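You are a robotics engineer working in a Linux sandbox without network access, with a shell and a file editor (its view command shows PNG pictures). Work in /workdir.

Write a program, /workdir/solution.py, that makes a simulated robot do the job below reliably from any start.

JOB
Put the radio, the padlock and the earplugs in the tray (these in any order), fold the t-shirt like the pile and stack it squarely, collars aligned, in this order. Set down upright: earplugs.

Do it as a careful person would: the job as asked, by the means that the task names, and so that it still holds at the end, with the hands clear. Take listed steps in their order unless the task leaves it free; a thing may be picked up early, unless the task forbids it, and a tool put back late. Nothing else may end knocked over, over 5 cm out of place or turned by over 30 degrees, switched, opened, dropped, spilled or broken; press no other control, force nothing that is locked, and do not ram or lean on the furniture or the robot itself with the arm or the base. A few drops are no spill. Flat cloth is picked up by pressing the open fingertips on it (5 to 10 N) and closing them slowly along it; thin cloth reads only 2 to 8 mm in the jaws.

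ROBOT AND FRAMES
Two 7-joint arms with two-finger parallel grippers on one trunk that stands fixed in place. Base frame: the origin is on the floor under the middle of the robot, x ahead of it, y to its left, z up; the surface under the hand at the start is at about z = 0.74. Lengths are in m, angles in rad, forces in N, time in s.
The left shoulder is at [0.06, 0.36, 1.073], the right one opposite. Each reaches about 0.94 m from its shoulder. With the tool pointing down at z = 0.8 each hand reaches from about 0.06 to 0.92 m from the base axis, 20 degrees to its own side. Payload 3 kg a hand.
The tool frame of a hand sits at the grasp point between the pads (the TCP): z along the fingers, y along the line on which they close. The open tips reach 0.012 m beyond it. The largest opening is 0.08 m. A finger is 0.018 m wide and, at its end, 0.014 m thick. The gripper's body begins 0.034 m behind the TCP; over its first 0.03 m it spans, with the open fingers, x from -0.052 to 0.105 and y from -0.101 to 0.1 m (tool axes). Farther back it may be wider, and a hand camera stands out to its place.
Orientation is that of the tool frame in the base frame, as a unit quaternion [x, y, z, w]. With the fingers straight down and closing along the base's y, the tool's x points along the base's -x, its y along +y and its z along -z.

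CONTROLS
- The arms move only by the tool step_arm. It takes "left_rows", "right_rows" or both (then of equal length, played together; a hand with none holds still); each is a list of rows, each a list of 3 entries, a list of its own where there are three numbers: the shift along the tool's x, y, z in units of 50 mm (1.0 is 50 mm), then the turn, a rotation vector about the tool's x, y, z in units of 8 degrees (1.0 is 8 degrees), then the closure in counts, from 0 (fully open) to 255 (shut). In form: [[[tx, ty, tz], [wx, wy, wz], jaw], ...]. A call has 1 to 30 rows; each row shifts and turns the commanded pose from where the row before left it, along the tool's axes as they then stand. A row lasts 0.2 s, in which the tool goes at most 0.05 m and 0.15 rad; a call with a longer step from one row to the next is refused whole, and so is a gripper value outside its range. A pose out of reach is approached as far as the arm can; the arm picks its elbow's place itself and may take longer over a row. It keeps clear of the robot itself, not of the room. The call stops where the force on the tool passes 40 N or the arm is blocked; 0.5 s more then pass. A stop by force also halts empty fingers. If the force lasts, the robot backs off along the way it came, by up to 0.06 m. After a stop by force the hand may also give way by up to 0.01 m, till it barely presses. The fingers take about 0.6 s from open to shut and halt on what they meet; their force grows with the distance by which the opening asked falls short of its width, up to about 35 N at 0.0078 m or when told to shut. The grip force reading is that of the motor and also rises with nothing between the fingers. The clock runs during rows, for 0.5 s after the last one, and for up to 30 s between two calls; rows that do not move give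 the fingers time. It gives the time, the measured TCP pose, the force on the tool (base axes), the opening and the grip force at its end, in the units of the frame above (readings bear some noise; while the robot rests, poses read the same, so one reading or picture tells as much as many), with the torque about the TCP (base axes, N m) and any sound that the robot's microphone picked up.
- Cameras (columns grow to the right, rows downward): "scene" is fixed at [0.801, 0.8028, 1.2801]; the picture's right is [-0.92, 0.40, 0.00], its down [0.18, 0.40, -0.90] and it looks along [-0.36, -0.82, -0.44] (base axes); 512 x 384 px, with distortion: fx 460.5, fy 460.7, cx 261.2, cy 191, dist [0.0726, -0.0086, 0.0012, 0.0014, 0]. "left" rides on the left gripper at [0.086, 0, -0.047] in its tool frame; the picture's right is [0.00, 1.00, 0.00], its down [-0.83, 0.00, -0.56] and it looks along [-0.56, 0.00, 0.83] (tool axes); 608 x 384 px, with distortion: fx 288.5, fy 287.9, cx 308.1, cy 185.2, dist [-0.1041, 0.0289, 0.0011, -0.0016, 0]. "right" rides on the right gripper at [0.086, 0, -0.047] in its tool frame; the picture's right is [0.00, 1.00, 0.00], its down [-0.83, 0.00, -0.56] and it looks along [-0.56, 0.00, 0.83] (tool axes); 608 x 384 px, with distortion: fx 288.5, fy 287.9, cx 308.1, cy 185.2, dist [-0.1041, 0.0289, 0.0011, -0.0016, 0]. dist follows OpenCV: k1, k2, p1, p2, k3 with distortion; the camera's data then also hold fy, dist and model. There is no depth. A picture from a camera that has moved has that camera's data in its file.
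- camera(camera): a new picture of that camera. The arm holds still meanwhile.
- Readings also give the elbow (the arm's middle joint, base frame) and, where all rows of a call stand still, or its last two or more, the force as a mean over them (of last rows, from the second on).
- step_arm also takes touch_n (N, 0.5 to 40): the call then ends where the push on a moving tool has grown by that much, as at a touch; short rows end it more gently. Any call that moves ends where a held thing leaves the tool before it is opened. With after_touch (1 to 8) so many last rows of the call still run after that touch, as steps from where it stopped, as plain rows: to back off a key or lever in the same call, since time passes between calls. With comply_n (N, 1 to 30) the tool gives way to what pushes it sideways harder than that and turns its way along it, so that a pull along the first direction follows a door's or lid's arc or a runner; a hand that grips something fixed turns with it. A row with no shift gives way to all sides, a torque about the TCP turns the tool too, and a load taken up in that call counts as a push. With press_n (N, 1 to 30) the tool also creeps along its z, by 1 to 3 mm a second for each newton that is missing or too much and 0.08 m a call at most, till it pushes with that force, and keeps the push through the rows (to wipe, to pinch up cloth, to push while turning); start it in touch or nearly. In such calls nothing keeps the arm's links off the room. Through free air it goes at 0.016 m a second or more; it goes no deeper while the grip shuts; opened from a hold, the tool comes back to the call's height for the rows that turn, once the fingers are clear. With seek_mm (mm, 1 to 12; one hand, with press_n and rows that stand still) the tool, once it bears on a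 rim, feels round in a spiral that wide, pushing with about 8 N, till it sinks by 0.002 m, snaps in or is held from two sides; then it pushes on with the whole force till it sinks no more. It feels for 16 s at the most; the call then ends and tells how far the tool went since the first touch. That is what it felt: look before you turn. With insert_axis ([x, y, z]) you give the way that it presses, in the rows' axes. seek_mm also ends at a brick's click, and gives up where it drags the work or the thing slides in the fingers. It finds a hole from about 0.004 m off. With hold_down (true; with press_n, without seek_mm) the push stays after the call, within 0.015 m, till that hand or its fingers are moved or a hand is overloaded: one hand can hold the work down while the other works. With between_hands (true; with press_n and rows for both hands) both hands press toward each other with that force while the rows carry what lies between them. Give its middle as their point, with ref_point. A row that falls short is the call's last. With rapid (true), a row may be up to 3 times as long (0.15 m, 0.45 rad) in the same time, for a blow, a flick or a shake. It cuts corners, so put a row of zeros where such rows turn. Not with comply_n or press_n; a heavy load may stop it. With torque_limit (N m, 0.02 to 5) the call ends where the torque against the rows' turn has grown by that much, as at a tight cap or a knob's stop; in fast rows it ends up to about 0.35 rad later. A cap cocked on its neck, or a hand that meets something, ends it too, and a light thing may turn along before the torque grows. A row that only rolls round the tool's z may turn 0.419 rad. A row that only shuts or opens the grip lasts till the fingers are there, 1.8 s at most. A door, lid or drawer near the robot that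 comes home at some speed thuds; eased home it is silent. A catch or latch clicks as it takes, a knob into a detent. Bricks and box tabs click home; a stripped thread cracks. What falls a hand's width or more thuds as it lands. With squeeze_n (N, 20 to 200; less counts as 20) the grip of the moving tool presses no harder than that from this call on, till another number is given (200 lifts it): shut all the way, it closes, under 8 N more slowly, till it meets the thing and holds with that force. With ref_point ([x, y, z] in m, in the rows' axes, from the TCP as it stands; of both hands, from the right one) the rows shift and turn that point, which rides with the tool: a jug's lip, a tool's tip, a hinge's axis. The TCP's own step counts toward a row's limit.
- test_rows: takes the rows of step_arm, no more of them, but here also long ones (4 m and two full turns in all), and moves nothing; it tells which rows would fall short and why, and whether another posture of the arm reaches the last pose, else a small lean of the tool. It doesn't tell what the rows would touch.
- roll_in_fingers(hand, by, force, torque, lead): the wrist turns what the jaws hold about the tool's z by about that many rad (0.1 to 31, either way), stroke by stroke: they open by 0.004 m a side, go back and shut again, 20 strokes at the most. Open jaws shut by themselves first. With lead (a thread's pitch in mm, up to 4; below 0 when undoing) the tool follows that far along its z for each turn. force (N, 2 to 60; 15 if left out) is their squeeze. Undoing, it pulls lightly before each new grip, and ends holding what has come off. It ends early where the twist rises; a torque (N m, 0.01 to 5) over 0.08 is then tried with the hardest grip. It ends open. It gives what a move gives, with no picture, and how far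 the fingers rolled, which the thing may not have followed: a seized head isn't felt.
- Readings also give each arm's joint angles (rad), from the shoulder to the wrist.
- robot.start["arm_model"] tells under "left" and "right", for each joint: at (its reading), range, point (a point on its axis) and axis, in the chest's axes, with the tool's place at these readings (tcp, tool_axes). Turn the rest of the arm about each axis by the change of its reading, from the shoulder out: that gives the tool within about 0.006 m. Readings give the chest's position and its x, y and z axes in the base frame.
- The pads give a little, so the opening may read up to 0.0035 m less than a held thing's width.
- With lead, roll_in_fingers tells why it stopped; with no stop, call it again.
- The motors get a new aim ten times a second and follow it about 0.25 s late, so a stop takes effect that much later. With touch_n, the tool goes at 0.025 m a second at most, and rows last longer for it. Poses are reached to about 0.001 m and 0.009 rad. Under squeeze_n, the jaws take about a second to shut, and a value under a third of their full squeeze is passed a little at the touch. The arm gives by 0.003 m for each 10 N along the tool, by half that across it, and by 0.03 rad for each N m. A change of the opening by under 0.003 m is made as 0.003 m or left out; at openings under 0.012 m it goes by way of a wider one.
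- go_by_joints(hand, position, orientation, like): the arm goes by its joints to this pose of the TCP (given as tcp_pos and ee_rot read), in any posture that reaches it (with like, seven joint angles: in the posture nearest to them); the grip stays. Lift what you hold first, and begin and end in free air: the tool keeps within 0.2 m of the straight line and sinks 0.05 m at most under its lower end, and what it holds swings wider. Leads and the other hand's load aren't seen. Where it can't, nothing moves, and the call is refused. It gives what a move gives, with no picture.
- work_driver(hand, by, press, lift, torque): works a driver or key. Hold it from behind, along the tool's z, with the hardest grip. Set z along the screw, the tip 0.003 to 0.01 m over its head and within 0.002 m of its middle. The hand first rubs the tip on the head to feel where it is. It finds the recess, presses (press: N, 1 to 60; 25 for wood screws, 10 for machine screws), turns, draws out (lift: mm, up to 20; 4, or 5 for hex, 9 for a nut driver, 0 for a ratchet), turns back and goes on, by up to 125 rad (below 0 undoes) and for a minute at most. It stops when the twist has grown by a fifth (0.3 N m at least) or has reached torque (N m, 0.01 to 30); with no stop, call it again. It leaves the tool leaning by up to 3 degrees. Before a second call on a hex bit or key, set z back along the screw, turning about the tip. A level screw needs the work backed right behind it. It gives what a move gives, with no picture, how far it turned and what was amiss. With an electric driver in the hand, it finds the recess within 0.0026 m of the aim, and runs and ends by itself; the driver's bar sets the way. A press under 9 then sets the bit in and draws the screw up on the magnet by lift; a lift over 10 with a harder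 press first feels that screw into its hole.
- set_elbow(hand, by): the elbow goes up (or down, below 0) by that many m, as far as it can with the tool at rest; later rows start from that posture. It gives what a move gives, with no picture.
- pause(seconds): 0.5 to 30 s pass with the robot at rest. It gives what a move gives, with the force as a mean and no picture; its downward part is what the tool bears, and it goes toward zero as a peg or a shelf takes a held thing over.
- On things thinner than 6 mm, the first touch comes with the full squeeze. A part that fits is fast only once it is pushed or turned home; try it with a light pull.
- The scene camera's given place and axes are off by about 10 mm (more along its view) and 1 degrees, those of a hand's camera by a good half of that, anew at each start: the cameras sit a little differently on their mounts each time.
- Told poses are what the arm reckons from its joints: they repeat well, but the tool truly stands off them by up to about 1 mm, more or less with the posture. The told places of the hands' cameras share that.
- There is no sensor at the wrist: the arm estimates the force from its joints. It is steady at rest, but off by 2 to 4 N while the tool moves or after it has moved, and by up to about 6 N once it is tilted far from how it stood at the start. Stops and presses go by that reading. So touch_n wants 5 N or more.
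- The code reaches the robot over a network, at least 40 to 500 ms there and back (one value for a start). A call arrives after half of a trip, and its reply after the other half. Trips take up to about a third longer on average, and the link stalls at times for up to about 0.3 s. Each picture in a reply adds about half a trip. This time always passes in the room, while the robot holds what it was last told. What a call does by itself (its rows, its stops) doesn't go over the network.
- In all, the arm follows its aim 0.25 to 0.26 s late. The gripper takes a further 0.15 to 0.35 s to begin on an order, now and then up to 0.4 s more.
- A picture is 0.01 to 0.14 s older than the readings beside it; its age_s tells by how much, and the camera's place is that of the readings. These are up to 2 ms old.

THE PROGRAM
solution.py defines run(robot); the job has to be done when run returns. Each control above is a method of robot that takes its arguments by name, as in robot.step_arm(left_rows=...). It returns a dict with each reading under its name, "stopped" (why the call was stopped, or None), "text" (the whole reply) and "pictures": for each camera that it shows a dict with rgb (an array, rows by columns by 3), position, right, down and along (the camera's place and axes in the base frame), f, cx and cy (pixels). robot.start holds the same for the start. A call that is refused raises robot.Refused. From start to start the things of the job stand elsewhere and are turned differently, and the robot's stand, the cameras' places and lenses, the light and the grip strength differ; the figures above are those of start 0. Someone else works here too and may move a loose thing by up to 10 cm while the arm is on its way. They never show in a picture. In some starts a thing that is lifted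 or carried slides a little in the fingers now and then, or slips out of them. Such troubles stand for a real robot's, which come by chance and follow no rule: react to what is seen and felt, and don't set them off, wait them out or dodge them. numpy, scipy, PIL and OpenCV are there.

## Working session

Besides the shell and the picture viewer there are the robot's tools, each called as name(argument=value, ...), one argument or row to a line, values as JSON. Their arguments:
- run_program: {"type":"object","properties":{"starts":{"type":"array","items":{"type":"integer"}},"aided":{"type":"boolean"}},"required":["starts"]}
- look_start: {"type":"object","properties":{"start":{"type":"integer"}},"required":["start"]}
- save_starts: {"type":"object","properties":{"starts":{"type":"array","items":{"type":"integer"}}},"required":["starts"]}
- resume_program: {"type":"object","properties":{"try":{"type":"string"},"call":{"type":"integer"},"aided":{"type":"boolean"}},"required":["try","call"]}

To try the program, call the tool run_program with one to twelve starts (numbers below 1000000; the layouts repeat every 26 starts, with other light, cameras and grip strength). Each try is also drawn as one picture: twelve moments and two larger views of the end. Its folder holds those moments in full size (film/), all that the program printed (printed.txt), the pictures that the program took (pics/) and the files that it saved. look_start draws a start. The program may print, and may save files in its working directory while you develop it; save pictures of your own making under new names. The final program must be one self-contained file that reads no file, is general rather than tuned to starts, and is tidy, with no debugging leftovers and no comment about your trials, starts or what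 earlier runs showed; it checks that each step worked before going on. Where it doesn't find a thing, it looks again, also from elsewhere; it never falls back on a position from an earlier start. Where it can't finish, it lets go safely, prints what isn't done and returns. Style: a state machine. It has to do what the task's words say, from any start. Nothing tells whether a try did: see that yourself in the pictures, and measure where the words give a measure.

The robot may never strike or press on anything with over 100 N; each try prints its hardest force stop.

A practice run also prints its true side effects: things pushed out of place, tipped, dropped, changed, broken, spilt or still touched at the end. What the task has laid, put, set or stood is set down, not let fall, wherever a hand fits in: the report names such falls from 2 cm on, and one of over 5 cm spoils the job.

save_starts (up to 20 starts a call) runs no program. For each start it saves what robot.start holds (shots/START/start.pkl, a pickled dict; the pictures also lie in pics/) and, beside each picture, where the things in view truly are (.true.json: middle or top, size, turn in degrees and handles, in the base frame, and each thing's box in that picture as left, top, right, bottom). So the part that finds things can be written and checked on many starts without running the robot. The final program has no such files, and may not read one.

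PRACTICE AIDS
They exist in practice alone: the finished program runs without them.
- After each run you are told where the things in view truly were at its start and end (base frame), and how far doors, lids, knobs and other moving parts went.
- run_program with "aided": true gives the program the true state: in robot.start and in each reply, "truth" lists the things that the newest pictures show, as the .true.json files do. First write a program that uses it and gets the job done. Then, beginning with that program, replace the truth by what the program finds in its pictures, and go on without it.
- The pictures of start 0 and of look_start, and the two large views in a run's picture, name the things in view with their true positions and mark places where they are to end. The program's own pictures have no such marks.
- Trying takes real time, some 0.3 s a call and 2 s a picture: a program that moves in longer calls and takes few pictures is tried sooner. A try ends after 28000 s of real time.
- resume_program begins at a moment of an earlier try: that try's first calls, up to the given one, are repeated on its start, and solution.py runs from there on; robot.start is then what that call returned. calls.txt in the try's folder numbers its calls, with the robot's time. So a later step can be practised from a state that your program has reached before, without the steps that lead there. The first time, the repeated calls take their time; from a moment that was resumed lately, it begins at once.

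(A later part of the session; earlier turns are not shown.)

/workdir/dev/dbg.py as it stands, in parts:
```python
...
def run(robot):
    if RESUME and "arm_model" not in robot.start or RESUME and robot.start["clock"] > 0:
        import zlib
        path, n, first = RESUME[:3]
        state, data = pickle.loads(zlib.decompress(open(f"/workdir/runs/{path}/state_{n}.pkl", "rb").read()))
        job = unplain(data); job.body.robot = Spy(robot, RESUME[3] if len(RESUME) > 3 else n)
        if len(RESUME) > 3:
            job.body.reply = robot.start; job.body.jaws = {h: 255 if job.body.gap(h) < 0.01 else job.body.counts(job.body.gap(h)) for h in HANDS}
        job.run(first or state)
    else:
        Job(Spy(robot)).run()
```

```bash
cd /workdir && cat src/k_shirt.py src/z_run.py; cat dev/watch.py
```

```text
    # ------------------------------------------------------------ the t-shirt: opening it out

    def lane(self, half):
        """The middle and the half width of the free strip between tray and pile that is nearest to straight ahead."""
        low, high = self.table.across(self.tray.corners).max(), self.table.across(self.pile.corners).min()
        half = min(half, (high - low) / 2)
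        return float(np.clip(0.0, low + half, high - half)), half

    def spot(self, deep, across):
        """A place on the table, counted from its edge or, where that is very near, from the hands' nearest work."""
        return self.table.place(deep + max(0.0, 0.36 - self.table.edge), across)

    def pair(self, across, *stations):
        """Paths for both hands, facing each other, through stations of depth, half distance and height."""
        return {h: [pose(self.spot(deep, across + SIDE[h] * half), height, self.table.yaw - SIDE[h] * QUARTER)
                    for deep, half, height in stations] for h in HANDS}

    def see(self, views, height=0.004):
        return Shirt(views, self.table, self.spot(0.25, self.lane(1.0)[0]), [self.tray, self.pile], height)

    def overview(self):
        """The t-shirt as both hands see it from high up."""
        body, middle = self.body, self.lane(0.3)[0]
        low = [h for h in HANDS if body.pose(h)[2] < TABLE_Z + 0.12]
        if low:
            body.travel({h: [raised(body.pose(h), 0.13)] for h in low})
        goals = {h: pose(self.spot(0.13, middle + SIDE[h] * 0.19), 0.45, self.table.yaw, -0.3) for h in HANDS}
        if self.heap is not None or not body.move({h: [p] for h, p in goals.items()}, speed=0.4, spin=1.6, opening=0.08):
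            for hand in sorted(HANDS, key=lambda h: SIDE[h] * body.pose(h)[1]):
                self.go(hand, [goals[hand]])
        return self.see([body.look(h) for h in HANDS], 0.012 if self.sheet or self.packet else 0.005)

    def read_shirt(self):
        """See how the t-shirt lies and choose the step that fits."""
        shirt = self.shirt = self.overview()
        self.packet = shirt.packet() if self.sheet or self.packet else None
        self.sheet = self.spread_sheet()
        if self.packet:
            return "line_up"
        if self.sheet and shirt.printed() is None:
            return "fold_side" if self.flap() else "pull_back" if self.beyond_reach() else "fold_half"
        box = None if self.sheet else shirt.body(self.table.inward, 0.12)
        self.sheet, self.tow, self.folds = None, None, 0
        return "shake_out" if box and abs(box.half[1] - Shirt.HALF) < 0.022 else "take_tip"

    def take_tip(self):
        """Take the tip farthest to the left and tow it round to the right, so that another tip trails behind.

        A tip beyond the right hand's reach is towed the first part of the way by the left hand.
        """
        table, inward, left, yaw = self.table, self.table.inward, self.table.left, self.table.yaw
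        self.park("left")
        view = self.overlook(self.tow[0] if self.tow else self.shirt.centre, 0.3 if self.shirt.area < 0.06 else 0.45, ["right"])
        shirt = self.see([view], 0.006) if view else self.shirt
        if self.tow:
            tip, into = min(shirt.tips(), key=lambda t: np.linalg.norm(t[0] - self.tow[0]))
            middle, shift = self.tow[1], np.zeros(2)
        else:
            tip, into = max(shirt.tips(), key=lambda t: t[0] @ (left - 0.5 * inward))
            middle = table.place(min(table.deep(shirt.centre), max(0.24, 0.62 - table.edge)),
                                 max(table.across(shirt.centre), -0.03 if table.edge < 0.42 else 0.01))
            shift = middle - shirt.centre
        grip, turning = tip + 0.02 * into, middle - 0.2 * inward + 0.03 * left
        hand = "right" if self.body.arms["right"].lean(pose(grip, 0.017)) < 0.2 else "left"
        self.make_way(hand, grip, turning)
        turned = self.cloth.yaw(hand, [grip], left_of(into), angle_of(into))
        self.cloth.pinch({hand: (pose(grip, 0.017, turned), 0 * into)}, 0.03)
        self.heap, self.tow = None, (turning, middle)
        path = [pose(grip, 0.06, turned), pose(grip + shift, 0.06, turned)]
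        if hand == "left":
            self.cloth.carry({hand: path + [pose(turning, 0.06, yaw), pose(turning, 0.022, yaw)]}, spin=1.0)
            self.cloth.release([hand])
            return "take_tip"
        self.cloth.carry({hand: path + [pose(turning, 0.07, yaw), pose(middle - 0.18 * inward - 0.14 * left, 0.07, yaw + 0.8),
                                        pose(middle - 0.1 * inward - 0.27 * left, 0.08, yaw + QUARTER)]}, spin=1.0)
        return "take_second"

    def take_second(self):
        """Take the trailing tip with the left hand."""
        body, inward, left, yaw = self.body, self.table.inward, self.table.left, self.table.yaw - QUARTER
        above = pose(body.pose("right")[:2] + 0.12 * inward + 0.27 * left, 0.22, yaw, -0.15)
        body.travel({"left": [above]}, speed=0.4, spin=1.5, opening=0.08)
        tip, into = max(self.see([body.look("left")], 0.006).tips(), key=lambda t: t[0] @ (inward + 0.7 * left))
        grip = pose(tip + 0.011 * into, 0.017, self.cloth.yaw("left", [tip], left_of(into), yaw))
        self.cloth.pinch({"left": (grip, 0 * into)}, 0.028)
        return "open_out"

    def open_out(self):
        """Let the t-shirt hang between the hands and draw it onto the table, which leaves its hem near and smooth."""
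        middle, room = self.lane(0.29)
        half = min(0.23, room - 0.03)
        end = self.farthest(middle, 0.38, half, 0.05, 0.35)
        self.cloth.carry(self.pair(middle, (0.12, 0.17, 0.25), (-0.02, 0.23, 0.4)), speed=0.3, spin=1.0)
        self.cloth.carry(self.pair(middle, (-0.04, 0.23, 0.27), (0.05, 0.23, 0.17), (0.2, half, 0.11), (end, half, 0.05)),
                         speed=0.25)
        self.cloth.release(HANDS)
        return "read_shirt"

    def shake_out(self):
        """Lift the t-shirt by the corners of its hem and lay it toward the robot, which leaves it flat."""
        box, middle = self.shirt.body(self.table.inward, 0.12), self.lane(0.25)[0]
        self.cloth.pinch({h: (pose(box.point(0.03 - box.half[0], SIDE[h] * (box.half[1] - 0.022)), 0.017,
                                   box.angle - SIDE[h] * QUARTER), -box.along) for h in HANDS}, 0.028)
        far = self.farthest(middle, 0.505, 0.155, 0.47, 0.95)
        end = min(0.03, far - 0.445)
        self.cloth.carry(self.pair(middle, (0.12, 0.135, 0.15), (0.2, 0.155, 0.5)), speed=0.3)
        self.cloth.carry(self.pair(middle, (far, 0.155, 0.485)), spin=1.0)
        self.cloth.carry(self.pair(middle, (far, 0.155, 0.435), (far - 0.12, 0.155, 0.315), (end + 0.05, 0.155, 0.05),
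                                   (end, 0.155, 0.022)), spin=1.0)
        self.cloth.release(HANDS)
        return "read_shirt"

    def farthest(self, across, deep, half, height, lean):
        """The depth, up to the given one, that the pair of hands reaches without leaning by more than so much."""
        while deep > 0 and any(self.body.arms[h].lean(path[0]) > lean
                               for h, path in self.pair(across, (deep, half, height)).items()):
            deep -= 0.005
        return deep

    # ------------------------------------------------------------ the t-shirt: folding it

    def spread_sheet(self):
        """The box of the body from hem to collar, where the t-shirt lies spread at full length; else None."""
        shirt, box = self.shirt, self.sheet
        if box is None:
            box = shirt.body(self.table.inward, 0.24)
            if box is None or abs(box.half[1] - Shirt.HALF) > 0.012:
                return None
        neck, hem = shirt.neck(box), box.point(-box.half[0], 0)
        if neck is None:
            return None
        along = unit(neck - hem)
        near = shirt.reach(neck, -along, np.linspace(-0.05, 0.05, 5))
        overhangs = self.table.deep(neck - near.max() * along) < 0.012
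        if near.min() < (0.3 if overhangs else 0.43) or shirt.area < 0.16 * near.min():
            return None
        length = max(Shirt.LENGTH, near.max()) if overhangs else np.median(near)
        return Solid(neck - length / 2 * along, angle_of(along), (length / 2, Shirt.HALF), 0.0)

    def flap(self):
        """The next part of a side to fold in: that side's hand, where to take the part and where to lay it.

        The sleeves come first, then the hem's corners, which go a little farther in, then whatever still juts out.
        """
        shirt = self.shirt
        sheet = shirt.midline(self.sheet) if self.folds >= 4 else self.sheet
        hem = Solid(sheet.point(-sheet.half[0], 0), sheet.angle, (0, 0), 0.0)
        outline = hem.local(shirt.outline)
        for part, hand in itertools.product(("sleeve", "corner", "rest") if self.folds < 8 else (), HANDS):
            side = SIDE[hand]
            if part == "sleeve":
                reaches = shirt.reach(hem.centre, side * left_of(hem.along), -side * np.linspace(0.31, 0.37, 5))
                ahead, reach, limit, fold = 0.34, np.median(reaches), 0.14, 0.107
            elif part == "corner":
                ahead, reach = outline[np.argmax(outline @ (-0.9, side))] * (1, side) + (0.016, 0)
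                limit, fold = 0.114, 0.087
            else:
                ahead, reach = outline[np.argmax(outline @ (-0.03, side))] * (1, side)
                limit, fold = 0.12 + 0.03 * ahead, 0.095
            if reach > limit:
                width = reach - 0.023
                ahead += max(0.0, 0.014 - self.table.deep(hem.point(ahead, side * width)))
                return hand, hem.point(ahead, side * width), hem.point(ahead, side * min(2 * fold - width, width - 0.06))
        return None

    def fold_side(self):
        own, grip, landing = self.flap()
        out, arms = SIDE[own] * left_of(self.sheet.along), self.body.arms
        hand = min(HANDS, key=lambda h: max(arms[h].lean(pose(xy, 0.02)) for xy in (grip, landing)) + 0.3 * (h != own))
        if hand != own:
            self.park(own, far=True)
        yaw = self.cloth.yaw(hand, [grip, landing], out)
        self.folds += 1
        self.cloth.pinch({hand: (pose(grip, 0.017, yaw), out)}, 0.028)
        self.cloth.carry({hand: self.cloth.arc(grip, landing, yaw)}, speed=0.12)
        self.cloth.release([hand])
        return "read_shirt"

    def collar_grips(self):
        """For each hand a grip on its corner at the strip's collar end."""
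        sheet, grips = self.sheet, {}
        for hand in HANDS:
            out = heading(sheet.angle + SIDE[hand] * 0.6)
            grip = self.shirt.corner(heading(sheet.angle + SIDE[hand] * 0.75)) - 0.028 * out
            grips[hand] = pose(grip, 0.017, angle_of(out) - SIDE[hand] * QUARTER, 0.2), out
        return grips

    def beyond_reach(self):
        """By how much the strip lies too far away for both hands to take its collar end."""
        grips, back = self.collar_grips(), 0.0
        while back < 0.2 and any(self.body.arms[h].lean(p + np.r_[0.015 * out - back * self.table.inward, 0, 0, 0, 0]) > 0.24
                                 for h, (p, out) in grips.items()):
            back += 0.005
        return back

    def pull_back(self):
        """Draw the strip toward the robot by the middle of its hem."""
        sheet, shift = self.sheet, -(self.beyond_reach() + 0.015) * self.table.inward
        grip = sheet.point(0.028 - sheet.half[0] + max(0.0, -self.table.deep(sheet.point(-sheet.half[0], 0))), 0)
        hand = "left" if self.table.across(grip) > 0 else "right"
        yaw = sheet.angle - SIDE[hand] * QUARTER
        self.cloth.pinch({hand: (pose(grip, 0.017, yaw), -sheet.along)}, 0.028)
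        self.cloth.carry({hand: [pose(grip, 0.024, yaw), pose(grip + shift, 0.022, yaw)]}, speed=0.1)
        self.cloth.release([hand])
        self.sheet = Solid(sheet.centre + shift, sheet.angle, sheet.half, 0.0)
        return "read_shirt"

    def fold_half(self):
        """Fold the collar end of the strip over onto its hem; a hem that hangs over the edge is first drawn up."""
        strip, grips = self.shirt.midline(self.sheet), self.collar_grips()
        pull = max(0.0, 0.012 - self.table.deep(strip.point(-strip.half[0], 0)))
        lift = 0.06 + 0.9 * pull
        self.cloth.pinch(grips, 0.03)
        paths = {}
        for hand, (grip, _) in grips.items():
            ahead, aside = strip.local(grip[:2])
            aside = SIDE[hand] * max(0.08, SIDE[hand] * aside)
            arc = self.cloth.arc(strip.point(pull + ahead, aside), strip.point(pull - ahead + 0.005, aside),
                                 grip[3], grip[4], 0.035, 0.75, 9)
            paths[hand] = [pose(strip.point(pull + ahead - 2.6 * lift ** 2, aside), lift + 0.01, *grip[3:])] + arc[2:]
        self.cloth.carry(paths, speed=0.17)
        self.cloth.release(HANDS)
        return "read_shirt"

    # ------------------------------------------------------------ the t-shirt: stacking it

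    def plan_drag(self, view):
        """The drag with the straightest run-up for which there is room and reach."""
        grid = Grid.around(self.pile.centre, 0.5, 0.004)
        top = view.top(grid, within=self.table.covers(grid))
        clutter = opened(top.seen & ~top.table & ~grown(top.blue, 2), 2)
        clutter &= (self.pile.distance(grid.xy) > 0.03) & (self.packet.distance(grid.xy) > 0.04)
        for end, swing in itertools.product(ENDS, np.arange(0, 0.95, 0.04)):
            drag = Drag(self.pile, self.packet, end, end * swing)
            if (self.table.deep(drag.start.centre) > 0.065 and not clutter[drag.start.distance(grid.xy) < 0.01].any()
                    and np.linalg.norm(drag.start.centre - self.shoulders["left"][:2]) < 0.84):
                return drag
        raise Trouble("no room beside the pile")

    def see_packet(self, near):
        view = self.overlook(near, 0.36, ["left"])
        self.shirt = Shirt([view or self.body.look("left")], self.table, near, [self.tray, self.pile], 0.015)
        self.packet = self.shirt.packet()
        if self.packet is None:
            raise Trouble("the folded t-shirt has lost its shape")
        mark = self.shirt.printed()
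        self.marks = mark.local(self.packet.centre), wrap(self.packet.angle - mark.angle)

    def line_up(self):
        """Push and twist the packet over the table to where its drag onto the pile begins."""
        if self.drag is None:
            self.park("right")
            view = self.overlook(self.pile.point(0, -0.08), 0.42, ["left"]) or self.body.look("left")
            self.pile = find_pile([view], self.pile) or self.pile
            self.drag = self.plan_drag(view)
        self.see_packet(self.packet.centre)
        packet = self.packet
        self.drag = Drag(self.pile, packet, self.drag.end, self.drag.swing)
        goal, shoulder = self.drag.start, self.shoulders["left"][:2]
        twist = wrap(goal.angle - packet.angle + 1.0) - 1.0
        if abs(twist) < 0.08 and np.linalg.norm(goal.centre - packet.centre) < 0.015:
            return "stack"
        outward = goal.centre - shoulder
        offset = goal.local(goal.centre - max(0.0, np.linalg.norm(outward) - 0.785) * unit(outward))
        yaw = self.table.yaw - 1.0 - twist / 2
        path = [pose(packet.point(*offset), 0, yaw)]
        if abs(twist) > 0.8:
            pivot = packet.centre + max(0.0, 0.15 - self.table.deep(packet.centre)) * self.table.inward
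            path = [pose(packet.centre, 0, yaw), pose(pivot, 0, yaw), pose(pivot, 0, yaw + twist)]
            self.packet = Solid(pivot, goal.angle, packet.half, packet.height)
        else:
            path.append(pose(goal.point(*offset), 0, yaw + twist))
            self.packet = goal
        self.cloth.slide("left", path)
        return "line_up"

    def stack(self):
        """Take the packet's leading corner, lift it high and draw the packet onto the pile."""
        drag, packet = self.drag, self.packet
        out = unit(packet.point(*drag.lead) - packet.centre)
        grip = self.shirt.corner(out) - 0.035 * out
        goal = self.pile.point(*packet.local(grip)) + 0.026 * heading(drag.way)
        length = np.linalg.norm(goal - drag.entry)
        yaw = self.cloth.yaw("left", [grip, goal], out)
        self.cloth.pinch({"left": (pose(grip, 0.017, yaw), out)}, 0.04, press=8)
        run, lay = heading(drag.way + drag.swing), unit(goal - drag.entry)
        self.cloth.carry({"left": [pose(grip + 0.015 * run, 0.08, yaw), pose(drag.entry + 0.06 * run, 0.15, yaw),
                                   pose(drag.entry + 0.15 * run, 0.18, yaw),
                                   pose(drag.entry + (length - 0.075) * run, 0.18, yaw),
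                                   pose(goal - 0.055 * lay, 0.18, yaw - drag.swing),
                                   pose(goal - 0.022 * lay, 0.13, yaw - drag.swing),
                                   pose(goal, 0.072, yaw - drag.swing)]}, speed=0.15)
        self.cloth.release(["left"], 0.04)
        return "check_stack"

    def check_stack(self):
        """Tell by its print how the t-shirt lies on the pile."""
        view, grid = self.overlook(self.pile.centre, 0.38, ["left"]), Grid.around(self.pile.centre, 0.25, 0.002)
        top = (view or self.body.look("left")).top(grid, PILE_HEIGHT + 0.025)
        mark = lettering(top, closed(cloth_mask(top), 3) & (self.pile.distance(grid.xy) < 0.08))
        if mark is None or mark.angle is None:
            raise Trouble("the t-shirt's print does not show on the pile")
        self.packet = Solid(mark.point(*self.marks[0]), mark.angle + self.marks[1], self.packet.half, self.packet.height)
        offset, twist = self.pile.local(self.packet.centre), wrap(self.packet.angle - self.pile.angle)
        self.stacked = np.abs(offset).max() + 0.1 * abs(twist) < 0.018
        return "finish" if self.stacked else "square_up"

    def square_up(self):
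        """Draw the corner that falls shortest of the pile's corner over to it."""
        packet, options = self.packet, []
        for signs in itertools.product((1, -1), repeat=2):
            out = unit(packet.point(*packet.half * signs) - packet.centre)
            grip = packet.point(*packet.half * signs) - 0.04 * out
            shift = self.pile.point(*packet.local(grip)) - grip
            lean = max(self.body.arms["left"].lean(pose(xy, PILE_HEIGHT + 0.017)) for xy in (grip + 0.02 * out, grip + shift))
            options.append((shift @ out + 0.5 * np.linalg.norm(shift) - (lean > 0.3), grip, shift, out))
        _, grip, shift, out = max(options, key=lambda option: option[0])
        yaw, goal = self.cloth.yaw("left", [grip], out), grip + shift + 0.006 * out
        self.cloth.pinch({"left": (pose(grip, PILE_HEIGHT + 0.017, yaw), out)}, 0.04, press=6, floor=PILE_HEIGHT)
        self.cloth.carry({"left": [pose(grip, PILE_HEIGHT + 0.05, yaw), pose(goal, PILE_HEIGHT + 0.05, yaw),
                                   pose(goal, PILE_HEIGHT + 0.028, yaw)]}, speed=0.08)
        self.cloth.release(["left"], 0.04)
        return "check_stack"


def run(robot):
    Job(robot).run()

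_stack = Job.stack
def stack_(s):
    b = s.body
    spot = s.pile.centre - 0.2 * s.table.left - 0.05 * s.table.inward
    for y, p in ((1.2, 0.25), (1.0, 0.4)):
        if s.go("right", [aimed(spot, 0.36, s.table.yaw + y, p) for _ in (0,)]): break
    carry = s.cloth.carry
    def legs(paths, **k):
        P = paths["left"]
        for part in (P[:2], P[2:3], P[3:4], P[4:5], P[5:]):
            carry({"left": part}, **k); b.look("right"); T(s, "leg")
    s.cloth.carry = legs
    try: return _stack(s)
    finally: del s.cloth.carry
Job.stack = stack_
```

```bash
cd /workdir && cat src/d_scene.py src/e_items.py
```

```text
# ---------------------------------------------------------------- the table and the solid things on it

class Table:
    """The table's near edge, its bare top and the walls that bound it."""

    def __init__(self, views, shoulders):
        self.grid = grid = Grid((-0.1, -1.1), (1.5, 1.3), 0.005)
        green, seen = np.zeros((2,) + grid.shape, bool)
        for view in views:
            top = view.top(grid)
            steep = np.linalg.norm(grid.xy - view.position[:2], axis=-1) < 2.6 * (view.position[2] - TABLE_Z)
            green |= opened(top.table, 2) & steep
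            seen |= top.seen & steep
        parts = blobs(closed(green, 3), 4000)
        if not parts:
            raise Trouble("no table in view")
        outline = grid.outline(parts[0])
        border = outline[grid.read(shrunk(seen, 4), outline) > 0.5]
        angle = max(np.radians(np.arange(0, 90, 0.25)),
                    key=lambda a: sum(self.side(outline, border, a + k * QUARTER)[2] for k in range(4)))
        sides = [self.side(outline, border, angle + k * QUARTER) for k in range(4)]
        self.inward, self.edge, _ = max(sides, key=lambda s: s[1])
        self.left = left_of(self.inward)
        self.walls = [(normal, offset) for normal, offset, length in sides
                      if length * grid.step > 0.1 and min(s[:2] @ normal for s in shoulders) > offset + 0.1]
        self.top = grid.fill(cv2.convexHull(outline.astype(np.float32))[:, 0])

    @staticmethod
    def side(outline, border, angle):
        """The inward normal of the table's side at an angle, its offset, and on how many points it rests."""
        normal = heading(angle)
        depths = border @ normal
        depths = depths[depths < (outline @ normal).min() + 0.03]
        if len(depths) == 0:
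            return normal, (outline @ normal).min(), 0
        middle = np.median(depths)
        return normal, middle - 0.002, np.exp(-0.5 * ((depths - middle) / 0.004) ** 2).sum()

    @property
    def yaw(self):
        return angle_of(self.inward)

    def place(self, deep, across):
        """The point so deep in from the near edge and so far to the left."""
        return (self.edge + deep) * self.inward + across * self.left

    def deep(self, xy):
        return np.asarray(xy)[..., :2] @ self.inward - self.edge

    def across(self, xy):
        return np.asarray(xy)[..., :2] @ self.left

    def covers(self, grid):
        return self.grid.read(shrunk(self.top, 1), grid.xy) > 0.5


class Solid:
    """A box on the table: its middle, the angle of its long axis, its half sizes and its height."""

    def __init__(self, centre, angle, half, height):
        self.centre, self.angle, self.half, self.height = np.array(centre, float), angle, np.array(half), height

    @property
    def along(self):
        return heading(self.angle)

    @property
    def corners(self):
        return rectangle(self.centre, self.angle, self.half)

    def local(self, xy):
        return (np.asarray(xy) - self.centre) @ np.array([self.along, left_of(self.along)]).T

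    def point(self, ahead, left):
        return self.centre + ahead * self.along + left * left_of(self.along)

    def distance(self, xy):
        """Signed distance from the outline, positive outside."""
        beyond = np.abs(self.local(xy)) - self.half
        return np.linalg.norm(np.maximum(beyond, 0), axis=-1) + np.minimum(beyond.max(-1), 0)

    def fitted(self, grid, evidence, free=False):
        """This box shifted and turned, and resized if free, to cover the most positive evidence."""
        near = (np.abs(self.distance(grid.xy)) < 0.025) & (evidence != 0)
        points, weights = grid.xy[near], evidence[near]

        def box(x):
            grow = 0.01 * x[3:] if free else 0
            return Solid(self.centre + 0.01 * x[:2], self.angle + 0.01 * x[2] / self.half.max(),
                         self.half + grow, self.height)

        def loss(x):
            trial = box(x)
            return -weights @ np.prod(1 + np.tanh((trial.half - np.abs(trial.local(points))) / 0.003), -1)

        size = 5 if free else 3
        simplex = np.r_[np.zeros((1, size)), 0.4 * np.eye(size)]
        return box(minimize(loss, simplex[0], method="Nelder-Mead",
                            options={"initial_simplex": simplex, "xatol": 0.02, "fatol": 1e9}).x)


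def footprint(views, grid, heights, colour, background=None, within=True):
    """Evidence for where a thing of one colour stands: 1 inside, -1 outside, 0 where nothing shows."""
    inside, outside = np.zeros((2,) + grid.shape)
    for view in views:
        tops = [view.top(grid, h, within) for h in heights]
        masks = [colour(t) for t in tops]
        inside += np.all(masks, 0)
        outside += np.any([(t.seen if background is None else background(t)) & ~m for t, m in zip(tops, masks)], 0)
    return np.sign(inside - 1.5 * outside)


def box_around(grid, mask, height):
    centre, sides, degrees = cv2.minAreaRect(grid.xy[mask].astype(np.float32))
    angle = math.radians(degrees) + (QUARTER if sides[1] > sides[0] else 0)
    return Solid(centre, angle, np.sort(sides)[::-1] / 2, height)


class Kind:
    """What is known of a thing beforehand: its body's half sizes, its height, its colour and what juts from it."""

    def __init__(self, name, half, height, colour, tail=0.0, grasp=0.016):
        self.name, self.half, self.height, self.colour = name, np.array(half), height, colour
        self.tail, self.grasp = tail, grasp

    def find(self, views, table, near=None, radius=0.16, floor=0.0):
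        """The thing's body as a box that points toward its tail, or None."""
        grid = (Grid((0.1, -1.0), (1.25, 1.1), 0.003) if near is None else Grid.around(near, radius, 0.0015))
        heights = (floor + 0.2 * self.height, floor + 0.85 * self.height)
        evidence = footprint(views, grid, heights, self.colour, within=table.covers(grid))
        area = 4 * self.half.prod()
        boxes = []
        for part in blobs(opened(evidence > 0, 0.008 / grid.step), 0.4 * area / grid.step ** 2):
            box = box_around(grid, part, self.height)
            boxes.append((np.abs(np.log(box.half / self.half)).sum() + 1 - grid.area(part) / (4 * box.half.prod()), box))
        if not boxes or min(b[0] for b in boxes) > 0.8:
            return None
        box = min(boxes, key=lambda b: b[0])[1]
        if not self.tail:
            return Solid(box.centre, 0.0, self.half, self.height)
        tops = [v.top(grid, floor + 0.5 * self.height, table.covers(grid)) for v in views]
        metal = sum(t.grey & ~grown(self.colour(t), 0.004 / grid.step) for t in tops)
        options = []
        for quarter in range(0, 4, 1 if self.half[0] < 1.5 * self.half[1] else 2):
            body = Solid(box.centre, box.angle + quarter * QUARTER, self.half, self.height)
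            zone = Solid(body.point(self.half[0] + 0.021, 0), body.angle, (0.013, self.half[1]), 0)
            options.append((metal[grid.fill(zone.corners)].sum(), body))
        return max(options, key=lambda o: o[0])[1].fitted(grid, evidence)

    def whole(self, body):
        """The box round the body and its tail."""
        return Solid(body.point(self.tail / 2, 0), body.angle, self.half + (self.tail / 2, 0), self.height)


ITEMS = (Kind("radio", (0.049, 0.025), 0.03, radio_mask, tail=0.04),
         Kind("padlock", (0.024, 0.019), 0.02, padlock_mask, tail=0.033),
         Kind("earplugs", (0.022, 0.022), 0.045, earplugs_mask, grasp=0.028))
TRAY_HEIGHT, TRAY_FLOOR, TRAY_WALL = 0.04, 0.004, 0.004


def tray_footprint(views, grid):
    return footprint(views, grid, (0.01, TRAY_HEIGHT - 0.002), tray_mask,
                     lambda t: opened(closed(t.table, 1), 0.02 / grid.step))


def tray_stands(view, tray):
    """Whether a picture agrees with where the tray is thought to be."""
    grid = Grid.around(tray.centre, 0.26, 0.002)
    evidence, distance = tray_footprint([view], grid), tray.distance(grid.xy)
    return grid.area(opened((evidence * np.sign(distance) > 0) & (np.abs(distance) > 0.008), 1)) < 2e-4


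def find_tray(views, known=None):
    """The tray's outer box; where it is known already, its size is kept."""
    grid = Grid((0.1, -1.0), (1.25, 1.1), 0.003) if known is None else Grid.around(known.centre, 0.26, 0.002)
    evidence = tray_footprint(views, grid)
    parts = blobs(opened(evidence > 0, 0.004 / grid.step), 0.008 / grid.step ** 2)
    if not parts:
        return None
    box = box_around(grid, parts[0], TRAY_HEIGHT)
    if known is None:
        return box.fitted(grid, evidence, free=True)
    turned = known.angle + wrap(box.angle - known.angle, QUARTER)
    trials = [guess.fitted(grid, evidence) for guess in (known, Solid(box.centre, turned, known.half, TRAY_HEIGHT))]
    return max(trials, key=lambda t: evidence[t.distance(grid.xy) < 0].sum())


def box_gap(first, second):
    """How far apart two boxes are; below zero where they overlap."""
    return min(a.distance(np.linspace(b.corners, np.roll(b.corners, 1, 0), 9)).min()
               for a, b in ((first, second), (second, first)))


def lettering(top, cloth):
    """The print on a piece of cloth as a point at its emblem, turned from the words toward that; None without one."""
    inner = shrunk(cloth, 0.005 / top.grid.step)
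    if not (inner & top.blue).any():
        return None
    emblem = inner & top.seen & (top.blueness < -0.1) & (top.redness > 0.2)
    words = inner & top.seen & (top.light > np.median(top.light[inner & top.blue]) + 0.45) & (top.blueness > 0.12)
    words &= ~grown(emblem, 0.008 / top.grid.step)
    if top.grid.area(emblem) < 1.5e-4:
        return None
    centre = top.grid.xy[emblem].mean(0)
    words = top.grid.xy[words & (np.linalg.norm(top.grid.xy - centre, axis=-1) < 0.095)]
    if len(words) * top.grid.step ** 2 < 1.5e-4:
        return Solid(centre, None, (0, 0), top.height)
    upward = angle_of(centre - words.mean(0))
    across_lines = angle_of(np.linalg.eigh(np.cov(words.T))[1][:, 0])
    return Solid(centre, upward + np.clip(0.7 * wrap(across_lines - upward, math.pi), -0.15, 0.15), (0, 0), top.height)


def cloth_mask(top):
    return filled(closed(top.blue, 0.003 / top.grid.step))


PILE_HEIGHT = 0.042


def find_pile(views, known=None):
    """The pile of folded shirts as a box that points toward their collars."""
    grid = Grid((0.1, -1.0), (1.25, 1.1), 0.003) if known is None else Grid.around(known.centre, 0.28, 0.002)
    evidence = footprint(views, grid, (0.7 * PILE_HEIGHT, PILE_HEIGHT), cloth_mask, lambda t: t.table)
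    parts = blobs(opened(evidence > 0, 0.03 / grid.step), 0.03 / grid.step ** 2)
    boxes = [box_around(grid, part, PILE_HEIGHT) for part in parts]
    squareness = [grid.area(part) / (4 * box.half.prod()) for part, box in zip(parts, boxes)]
    if not parts or max(squareness) < 0.88:
        return None
    merits = squareness if known is None else [-np.linalg.norm(box.centre - known.centre) for box in boxes]
    box = boxes[int(np.argmax(merits))].fitted(grid, evidence, free=True)
    close = Grid.around(box.centre, 0.2, 0.002)
    face = close.fill(box.corners)
    marks = [lettering(top, face) for top in (v.top(close, PILE_HEIGHT) for v in views) if top.seen[face].mean() > 0.8]
    ways = [mark.along for mark in marks if mark and mark.angle is not None]
    if not ways:
        return None
    quarters = round(wrap(angle_of(np.mean(ways, 0)) - box.angle) / QUARTER)
    return Solid(box.centre, wrap(box.angle + quarters * QUARTER), np.roll(box.half, quarters), PILE_HEIGHT)


def find_heap(views, table, pile):
    """A box round the crumpled shirt."""
    grid = Grid((0.1, -1.0), (1.25, 1.1), 0.004)
    evidence = footprint(views, grid, (0.015,), cloth_mask, lambda t: t.table, table.covers(grid))
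    parts = blobs(opened((evidence > 0) & (pile.distance(grid.xy) > 0.02), 2), 0.012 / grid.step ** 2)
    return box_around(grid, parts[0], 0.09) if parts else None


# ---------------------------------------------------------------- planning how a thing goes into the tray

class Transfer:
    """One thing's way from where it lies to where it is set down."""

    ENTRY, HOVER = 0.18, 0.12

    def __init__(self, kind, box, hand, grasp):
        self.kind, self.box, self.hand, self.grasp = kind, box, hand, grasp
        self.twist, self.goal, self.floor = 0.0, None, 0.0

    @property
    def opening(self):
        return min(0.08, 2 * self.kind.half[1] + 0.022)

    def holding(self, box):
        """The hand's pose that holds the thing level in this grasp when the thing is at that box."""
        return pose(box.point(*self.box.local(self.grasp[:2])), self.grasp[2] - TABLE_Z,
                    self.grasp[3] + box.angle - self.box.angle, self.grasp[4])

    def fingers(self, p, opening):
        """The room that the fingers take near their tips."""
        return Solid(p[:2], p[3], (0.011 + 0.03 * abs(p[4]), opening / 2 + 0.02), 0.0)

    def above(self, height, walls):
        """A pose above the grasp, the farther off a near wall the higher it is."""
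        off = sum(normal * np.clip(0.2 + offset - self.grasp[:2] @ normal, 0, height - 0.08) for normal, offset in walls)
        return raised(np.r_[self.grasp[:2] + off, self.grasp[2:]], height)

    def descent(self):
        return [raised(self.grasp, self.kind.height + 0.04), raised(self.grasp, self.kind.height + 0.022)]

    def carry(self, solids):
        """The lift and the way to above the goal, no higher than what is in between demands."""
        end = self.holding(self.goal)
        line = np.linspace(self.grasp[:2], end[:2], 40)
        over = [s.height for s in solids if s.distance(line).min() < 0.03 + self.kind.half[0] + self.kind.tail]
        height = self.grasp[2] - TABLE_Z + max(over + [0.01]) + 0.011
        return [raised(self.grasp, height), raised(end, height)]

    def landing(self):
        return self.holding(self.goal) + (0, 0, self.floor, 0, 0, 0)


def grasps(body, hand, kind, box, solids):
    """Ways for a hand to take a thing, most convenient first, each with the arm's state when it holds."""
    arm, options = body.arms[hand], []
    bearing = angle_of(box.centre - arm.shoulder[:2])
    long = kind.half[0] > 0.04
    for yaw in arm.yaws(box.centre, box.angle, math.pi if kind.tail else math.pi / 4):
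        facing = Solid(box.centre, box.angle if kind.tail else yaw, box.half, box.height)
        for pitch, roll, shift in itertools.product((0.0, -0.2, 0.13, -0.4), (0.0, -0.17, 0.17) if long else (0.0,),
                                                    (0.0, -0.022) if long else (0.0,)):
            way = Transfer(kind, facing, hand, pose(box.point(shift, 0), kind.grasp + 0.025 * abs(roll), yaw, pitch, roll))
            if arm.fits(way.grasp[:3], way.grasp, ()):
                crowding = min([box_gap(way.fingers(way.grasp, way.opening), s) for s in solids] + [0.01])
                cost = 0.15 * abs(yaw - bearing) + 4 * abs(pitch) + 12 * abs(roll) + 40 * abs(shift) - 100 * crowding
                options.append((cost, way))
    hard = [s for s in solids if s.height < 0.06]
    away = sum(normal @ left_of(heading(bearing)) for normal, offset in body.walls
               if arm.shoulder[:2] @ normal - offset < 0.4)
    for _, way in sorted(options, key=lambda o: o[0])[:40]:
        entry, path = way.above(way.ENTRY, body.walls), [way.above(way.HOVER, body.walls), *way.descent(), way.grasp]
        for way.twist in (0.6 * np.sign(away), np.sign(away)) if abs(away) > 0.3 else (0.0,):
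            joints = body.posture(hand, entry, way.twist, solids)
            room, state = (-1, None) if joints is None else body.foresee(hand, path, (entry, joints), False, hard)
            if room > 0.008:
                yield way, state


def tray_slots(body, way, tray, contents, table):
    """Places in the tray with room for the thing and the fingers; the handiest corner is kept for last."""
    kind, arm, slots = way.kind, body.arms[way.hand], []
    inner = Solid(tray.centre, tray.angle, tray.half - TRAY_WALL - 0.003, 0)
    places = np.array([tray.point(*o) for o in itertools.product(np.arange(-0.07, 0.071, 0.005), repeat=2)])
    handiest = max(rectangle(tray.centre, tray.angle, inner.half - 0.035), key=lambda c: c @ (table.left - table.inward))
    for quarter in range(-3, 4):
        angle = way.box.angle + wrap(tray.angle - way.box.angle, QUARTER) + quarter * QUARTER
        box = Solid((0, 0), angle, kind.half, kind.height)
        hold = way.holding(box)
        if not np.isclose(arm.yaws(tray.centre, hold[3]), hold[3]).any():
            continue
        shapes = kind.whole(box), way.fingers(hold, 2 * kind.half[1] + 0.012)
        rim = np.concatenate([np.linspace(s.corners, np.roll(s.corners, 1, 0), 5).reshape(-1, 2) for s in shapes])
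        points = places[:, None] + rim
        room = np.min([-inner.distance(points)] + [s.distance(points) for s in contents], (0, 2))
        middles = places + shapes[0].centre
        packing = np.linalg.norm(middles - handiest, axis=1) + np.abs(tray.local(middles)).max(1)
        kept = np.linalg.norm(points[:, :len(rim) // 2] - handiest, axis=-1).min(1)
        packing -= 5 * np.maximum(0.04 - kept, 0) if kind.tail else 0
        score = 25 * np.minimum(room, 0.011 if kind.tail else 0.016) + packing - 0.006 * abs(quarter)
        allowed = (room > 0.003) & arm.fits(np.c_[places, np.zeros(len(places))] + hold[:3], hold, body.walls)
        for _ in range(3):
            if allowed.any():
                best = np.argmax(np.where(allowed, score, -1))
                slots.append((score[best], Solid(places[best], angle, kind.half, kind.height)))
                allowed &= (places - places[best]) @ table.left > 0.008
    return [box for _, box in sorted(slots, key=lambda s: -s[0])]


def handover_spots(way, table, solids, shoulders):
    """Free places on the table, those that both hands reach best first."""
    places = np.array([table.place(deep, table.across(way.box.centre) + across)
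                       for deep in np.arange(0.07, 0.3, 0.02) for across in np.arange(-0.6, 0.6, 0.02)])
    places = places[np.min([s.distance(places) for s in solids], 0) > 0.075]
    reach = np.linalg.norm(places - shoulders[OTHER[way.hand]][:2], axis=1)
    cost = 3 * np.maximum(reach - 0.68, 0) + np.linalg.norm(places - way.box.centre, axis=1)
    return [Solid(places[i], way.box.angle, way.kind.half, way.kind.height) for i in np.argsort(cost)[:12] if reach[i] < 0.75]


def workable(body, way, state, goals, floor, solids):
    """Give the transfer the first of these goals that the arm can serve; tell whether there was one."""
    way.floor = floor
    for way.goal in goals[:12]:
        path = way.carry(solids) + [way.landing(), raised(way.landing(), way.HOVER)]
        if body.foresee(way.hand, path, state, False, [s for s in solids if s.height < 0.06])[0] > 0.008:
            return True
    return False
```

```bash
cd /workdir && sed -i 's/job = unplain(data); job.body.robot/job = unplain(data); job.cloth = ClothMoves(job.body); job.body.robot/' dev/dbg.py && ./build.sh dev/t.py dev/x8.py 'RESUME=("016_start1",126,"xfold")' && cat tmp/V.py tmp/M.py tmp/S.py tmp/ed.py tmp/sh.sh tmp/lg.sh
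```

```text
built
from S import *
# V.py cols size run[:states] ... : top views of each look of the shirt (two views merged)
cols,size=int(sys.argv[1]),int(sys.argv[2]); ims=[]
for a in sys.argv[3:]:
    r,*f=a.split(':'); S=[x for x in shots(r) if x['hand']!='scene' and x['state'] in ('read_shirt','line_up','check_stack','stack','fold_side','fold_half')]
    groups=[]
    for x in S:
        if groups and x['n']==groups[-1][-1]['n']+1 and x['hand']!=groups[-1][-1]['hand']: groups[-1].append(x)
        else: groups.append([x])
    idx=range(len(groups))
    if f: idx=[i for p in f[0].split(',') for i in (list(idx)[slice(*[int(q) if q else None for q in p.split('..')])] if '..' in p else [list(idx)[int(p)]])]
    for i in idx:
        G=groups[i]; t=G[-1]['truth'].get('blue t-shirt'); c=np.array(t['centre'][:2])
        small=t['lies_open']<0.4; h=t['centre'][2]-TABLE_Z+(0.006 if small else 0)
        half=0.19 if small else 0.29
        g=Grid.around(c,half-1e-6,2*half/size)
        V=[view(x) for x in G]; im=toprgb(V[0],g,h)
        if len(V)>1:
            other=toprgb(V[1],g,h).astype(float); ok=[v.top(g,h).seen[::-1,::-1] for v in V]
            both=ok[0]&ok[1]
            if both.sum()>100: other*=im[both].mean(0)/other[both].mean(0)
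            use=(ok[1]&(~ok[0]|(g.xy[::-1,::-1,1]<c[1]-0.0)))
            im[use]=other.clip(0,255)[use]
        im=cv2.convertScaleAbs(im,alpha=150/max(40,np.median(im[size//3:-size//3,size//3:-size//3,0]))*1.15)
        dot(im,g,np.array(t['own_corners']+[t['neck']]),(0,0,255),2)
        p=G[-1]['truth'].get('folded blue t-shirt')
        if p and small: poly(im,g,rectangle(np.array(p['centre'][:2])-0.006*heading(math.radians(p['yaw']+90)),math.radians(p['yaw']+90),(0.11,0.1)))
        cv2.putText(im,f"{r[4:]} {i} #{G[0]['n']} {G[0]['state']}",(3,12),0,0.45,(0,0,0),1); ims.append(im[:size,:size])
while len(ims)%cols: ims.append(np.zeros_like(ims[0]))
cv2.imwrite('tmp/a.png',np.vstack([np.hstack(ims[i:i+cols]) for i in range(0,len(ims),cols)]))
from S import *
# M.py cols scale run:idx,idx ...  (marked with truth)
ims=[];labs=[]
for a in sys.argv[3:]:
    r,i=a.split(':');S=shots(r)
    if i[0].isalpha(): i=','.join(str(k) for k,x in enumerate(S) if x['state'] in i.split(',') or x['state']+'/'+x['hand'][0] in i.split(',')) or '9999'
    idx=range(*[int(x) if x else len(S) for x in i.split('..')]) if '..' in i else map(int,i.split(','))
    for k in idx:
        if k<len(S):
            x=S[k]
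            ims.append(marked(x,1.0,1.4) if 'blue t-shirt' in x['truth'] else cv2.convertScaleAbs(rgb(x)[...,::-1].copy(),alpha=1.4));labs.append(f"{r[4:]} {k} #{x['n']} {x['state']} {x['hand'][0]}")
mont(ims,'tmp/a.png',int(sys.argv[1]),float(sys.argv[2]),labs)
from L import *
import zlib
def shots(run):
    out=[]
    with open(f'/workdir/runs/{run}/shots.pkl','rb') as f:
        while True:
            try: out.append(pickle.load(f))
            except EOFError: break
    return out
def rgb(s): return cv2.imdecode(s['png'],cv2.IMREAD_COLOR)
def view(s):
    v=View(dict(s['pic'],rgb=rgb(s)),s['hand'],s['gap'])
    v.mount(s['mount']); v.clear=np.unpackbits(s['clear'])[:v.clear.size].reshape(v.clear.shape)>0
    return v
def unplain(o):
    if isinstance(o, Counter): return o
    if isinstance(o, dict):
        if "__kind__" in o: return [k for k in ITEMS if k.name == o["__kind__"]][0]
        d = {k: unplain(v) for k, v in o.items() if k != "__class__"}
        if "__class__" in o:
            x = object.__new__(globals()[o["__class__"]]); x.__dict__.update(d); return x
        return d
    if isinstance(o, (list, tuple)): return type(o)(unplain(v) for v in o)
    return o
def job(run,n=None):
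    fs=sorted(glob.glob(f'/workdir/runs/{run}/state_*.pkl'),key=lambda f:int(f.split('_')[-1][:-4]))
    f=fs[-1] if n is None else [x for x in fs if int(x.split('_')[-1][:-4])<=n][-1]
    return unplain(pickle.loads(zlib.decompress(open(f,'rb').read()))[1])
if __name__=='__main__':
    # S.py out cols scale run:idx,idx ...
    ims=[];labs=[]
    for a in sys.argv[4:]:
        r,i=a.split(':');S=shots(r)
        if i[0].isalpha(): i=','.join(str(k) for k,x in enumerate(S) if x['state'] in i.split(',') or x['state']+'/'+x['hand'][0] in i.split(',')) or '9999'
        idx=range(*[int(x) if x else len(S) for x in i.split('..')]) if '..' in i else map(int,i.split(','))
        for k in idx:
            if k<len(S): ims.append(rgb(S[k])[...,::-1].copy());labs.append(f"{r[4:]} {k} #{S[k]['n']} {S[k]['state']} {S[k]['hand'][0]}")
    mont(ims,sys.argv[1],int(sys.argv[2]),float(sys.argv[3]),labs)
def marked(x,scale=1.0,gain=1.6):
    im=cv2.convertScaleAbs(rgb(x)[...,::-1].copy(),alpha=gain);im=cv2.resize(im,None,fx=scale,fy=scale,interpolation=cv2.INTER_CUBIC)
    if x['hand']!='scene':
        t=x['truth']['blue t-shirt'];v=view(x)
        for p,n in zip(v.project(np.array(t['own_corners']+[t['neck']]))*scale,('H1','H2','B','A','N')):
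            cv2.circle(im,tuple(map(int,p)),3,(0,0,255),-1);cv2.putText(im,n,(int(p[0])+4,int(p[1])),0,0.5,(0,255,255),1)
    return im
def sub(path, old, new):
    s=open(path).read(); assert s.count(old)==1,(path,old,s.count(old)); open(path,'w').write(s.replace(old,new))
def between(path, a, b, new):
    s=open(path).read(); i=s.index(a); j=s.index(b,i) if b else len(s); open(path,'w').write(s[:i]+new+s[j:])
J='src/j_job.py';K='src/k_shirt.py';G='src/g_cloth.py';F='src/f_shirt.py';A='src/a_head.py';C='src/c_arm.py';D='src/d_scene.py';B='src/b_view.py';I='src/e_items.py'
#!/bin/bash
for r in "$@"; do echo "== $r"; grep -E "SHIRT|TROUBLE|  area|stopped in" runs/$r/log.txt | grep -v "touch_n" | sed 's/array//g; s/np.float64//g; s/[()]//g; s/ PILE.*//; s/ pile .*//; s/  */ /g; s/, /,/g; s/0\./\./g' | paste -sd' ' | sed 's/ SHIRT/\n/g; s/TROUBLE/\nTROUBLE/g; s/ #/\n  #/g' | cut -c1-260; done
#!/bin/bash
# lg.sh run from-state : compact log
sed -n "/STATE $2/,\$p" runs/$1/log.txt | grep -v " look " | sed -e 's/ step / /; s/{.rapid.: True}/R/; s/the commanded pose.*//; s/  */ /g; s/\. / /g; s/\.\]/]/g' | cut -c1-${3:-190}
```

resume_program(
  try="016_start1",
  call=126,
  aided=true,
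)

```text
start 1: the program ran to its end; ended at 321 s after 69 calls; force stops 0; side effects: none; picture: runs/018_start1/film.png
truly, at the start (base frame, m): radio middle [0.486, -0.376, 0.755], turned -168.0 degrees; shirt tray top [0.69, -0.45, 0.744], turned -90.0 degrees; padlock middle [0.588, -0.174, 0.75], turned -59.0 degrees; earplugs middle [0.466, 0.152, 0.762], turned -84.0 degrees; blue t-shirt middle [0.709, -0.026, 0.77], its own corners (two of the hem, then the upper outer ends) [[0.642, 0.02, 0.742], [0.688, -0.049, 0.744], [0.668, -0.102, 0.741], [0.687, 0.077, 0.741]], the middle of its top edge [0.793, -0.083, 0.749], 17% lying open; tray middle [0.69, -0.45, 0.76], turned -90.0 degrees; folded blue t-shirt middle [0.652, 0.3, 0.771], turned -98.0 degrees; folded blue t-shirt middle [0.661, 0.295, 0.75], turned -101.0 degrees
truly, at the end (base frame, m): radio middle [0.726, -0.457, 0.759], turned 180.0 degrees; shirt tray top [0.69, -0.45, 0.744], turned -90.0 degrees; padlock middle [0.645, -0.485, 0.754], turned -90.0 degrees; earplugs middle [0.645, -0.434, 0.766], turned -39.0 degrees; blue t-shirt middle [0.583, 0.322, 0.793], its own corners (two of the hem, then the upper outer ends) [[0.762, 0.35, 0.797], [0.655, 0.269, 0.797], [0.618, 0.309, 0.795], [0.576, 0.385, 0.826]], the middle of its top edge [0.581, 0.279, 0.817], 26% lying open
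xfold: the fingers took no cloth
fold_half: the fingers took no cloth
check_stack: the t-shirt's print does not show on the pile
read_shirt: the t-shirt is not in view
read_shirt: the t-shirt is not in view
read_shirt: the t-shirt is not in view
read_shirt: the t-shirt is not in view
read_shirt: the t-shirt is not in view
Not done: the t-shirt not folded and stacked
```

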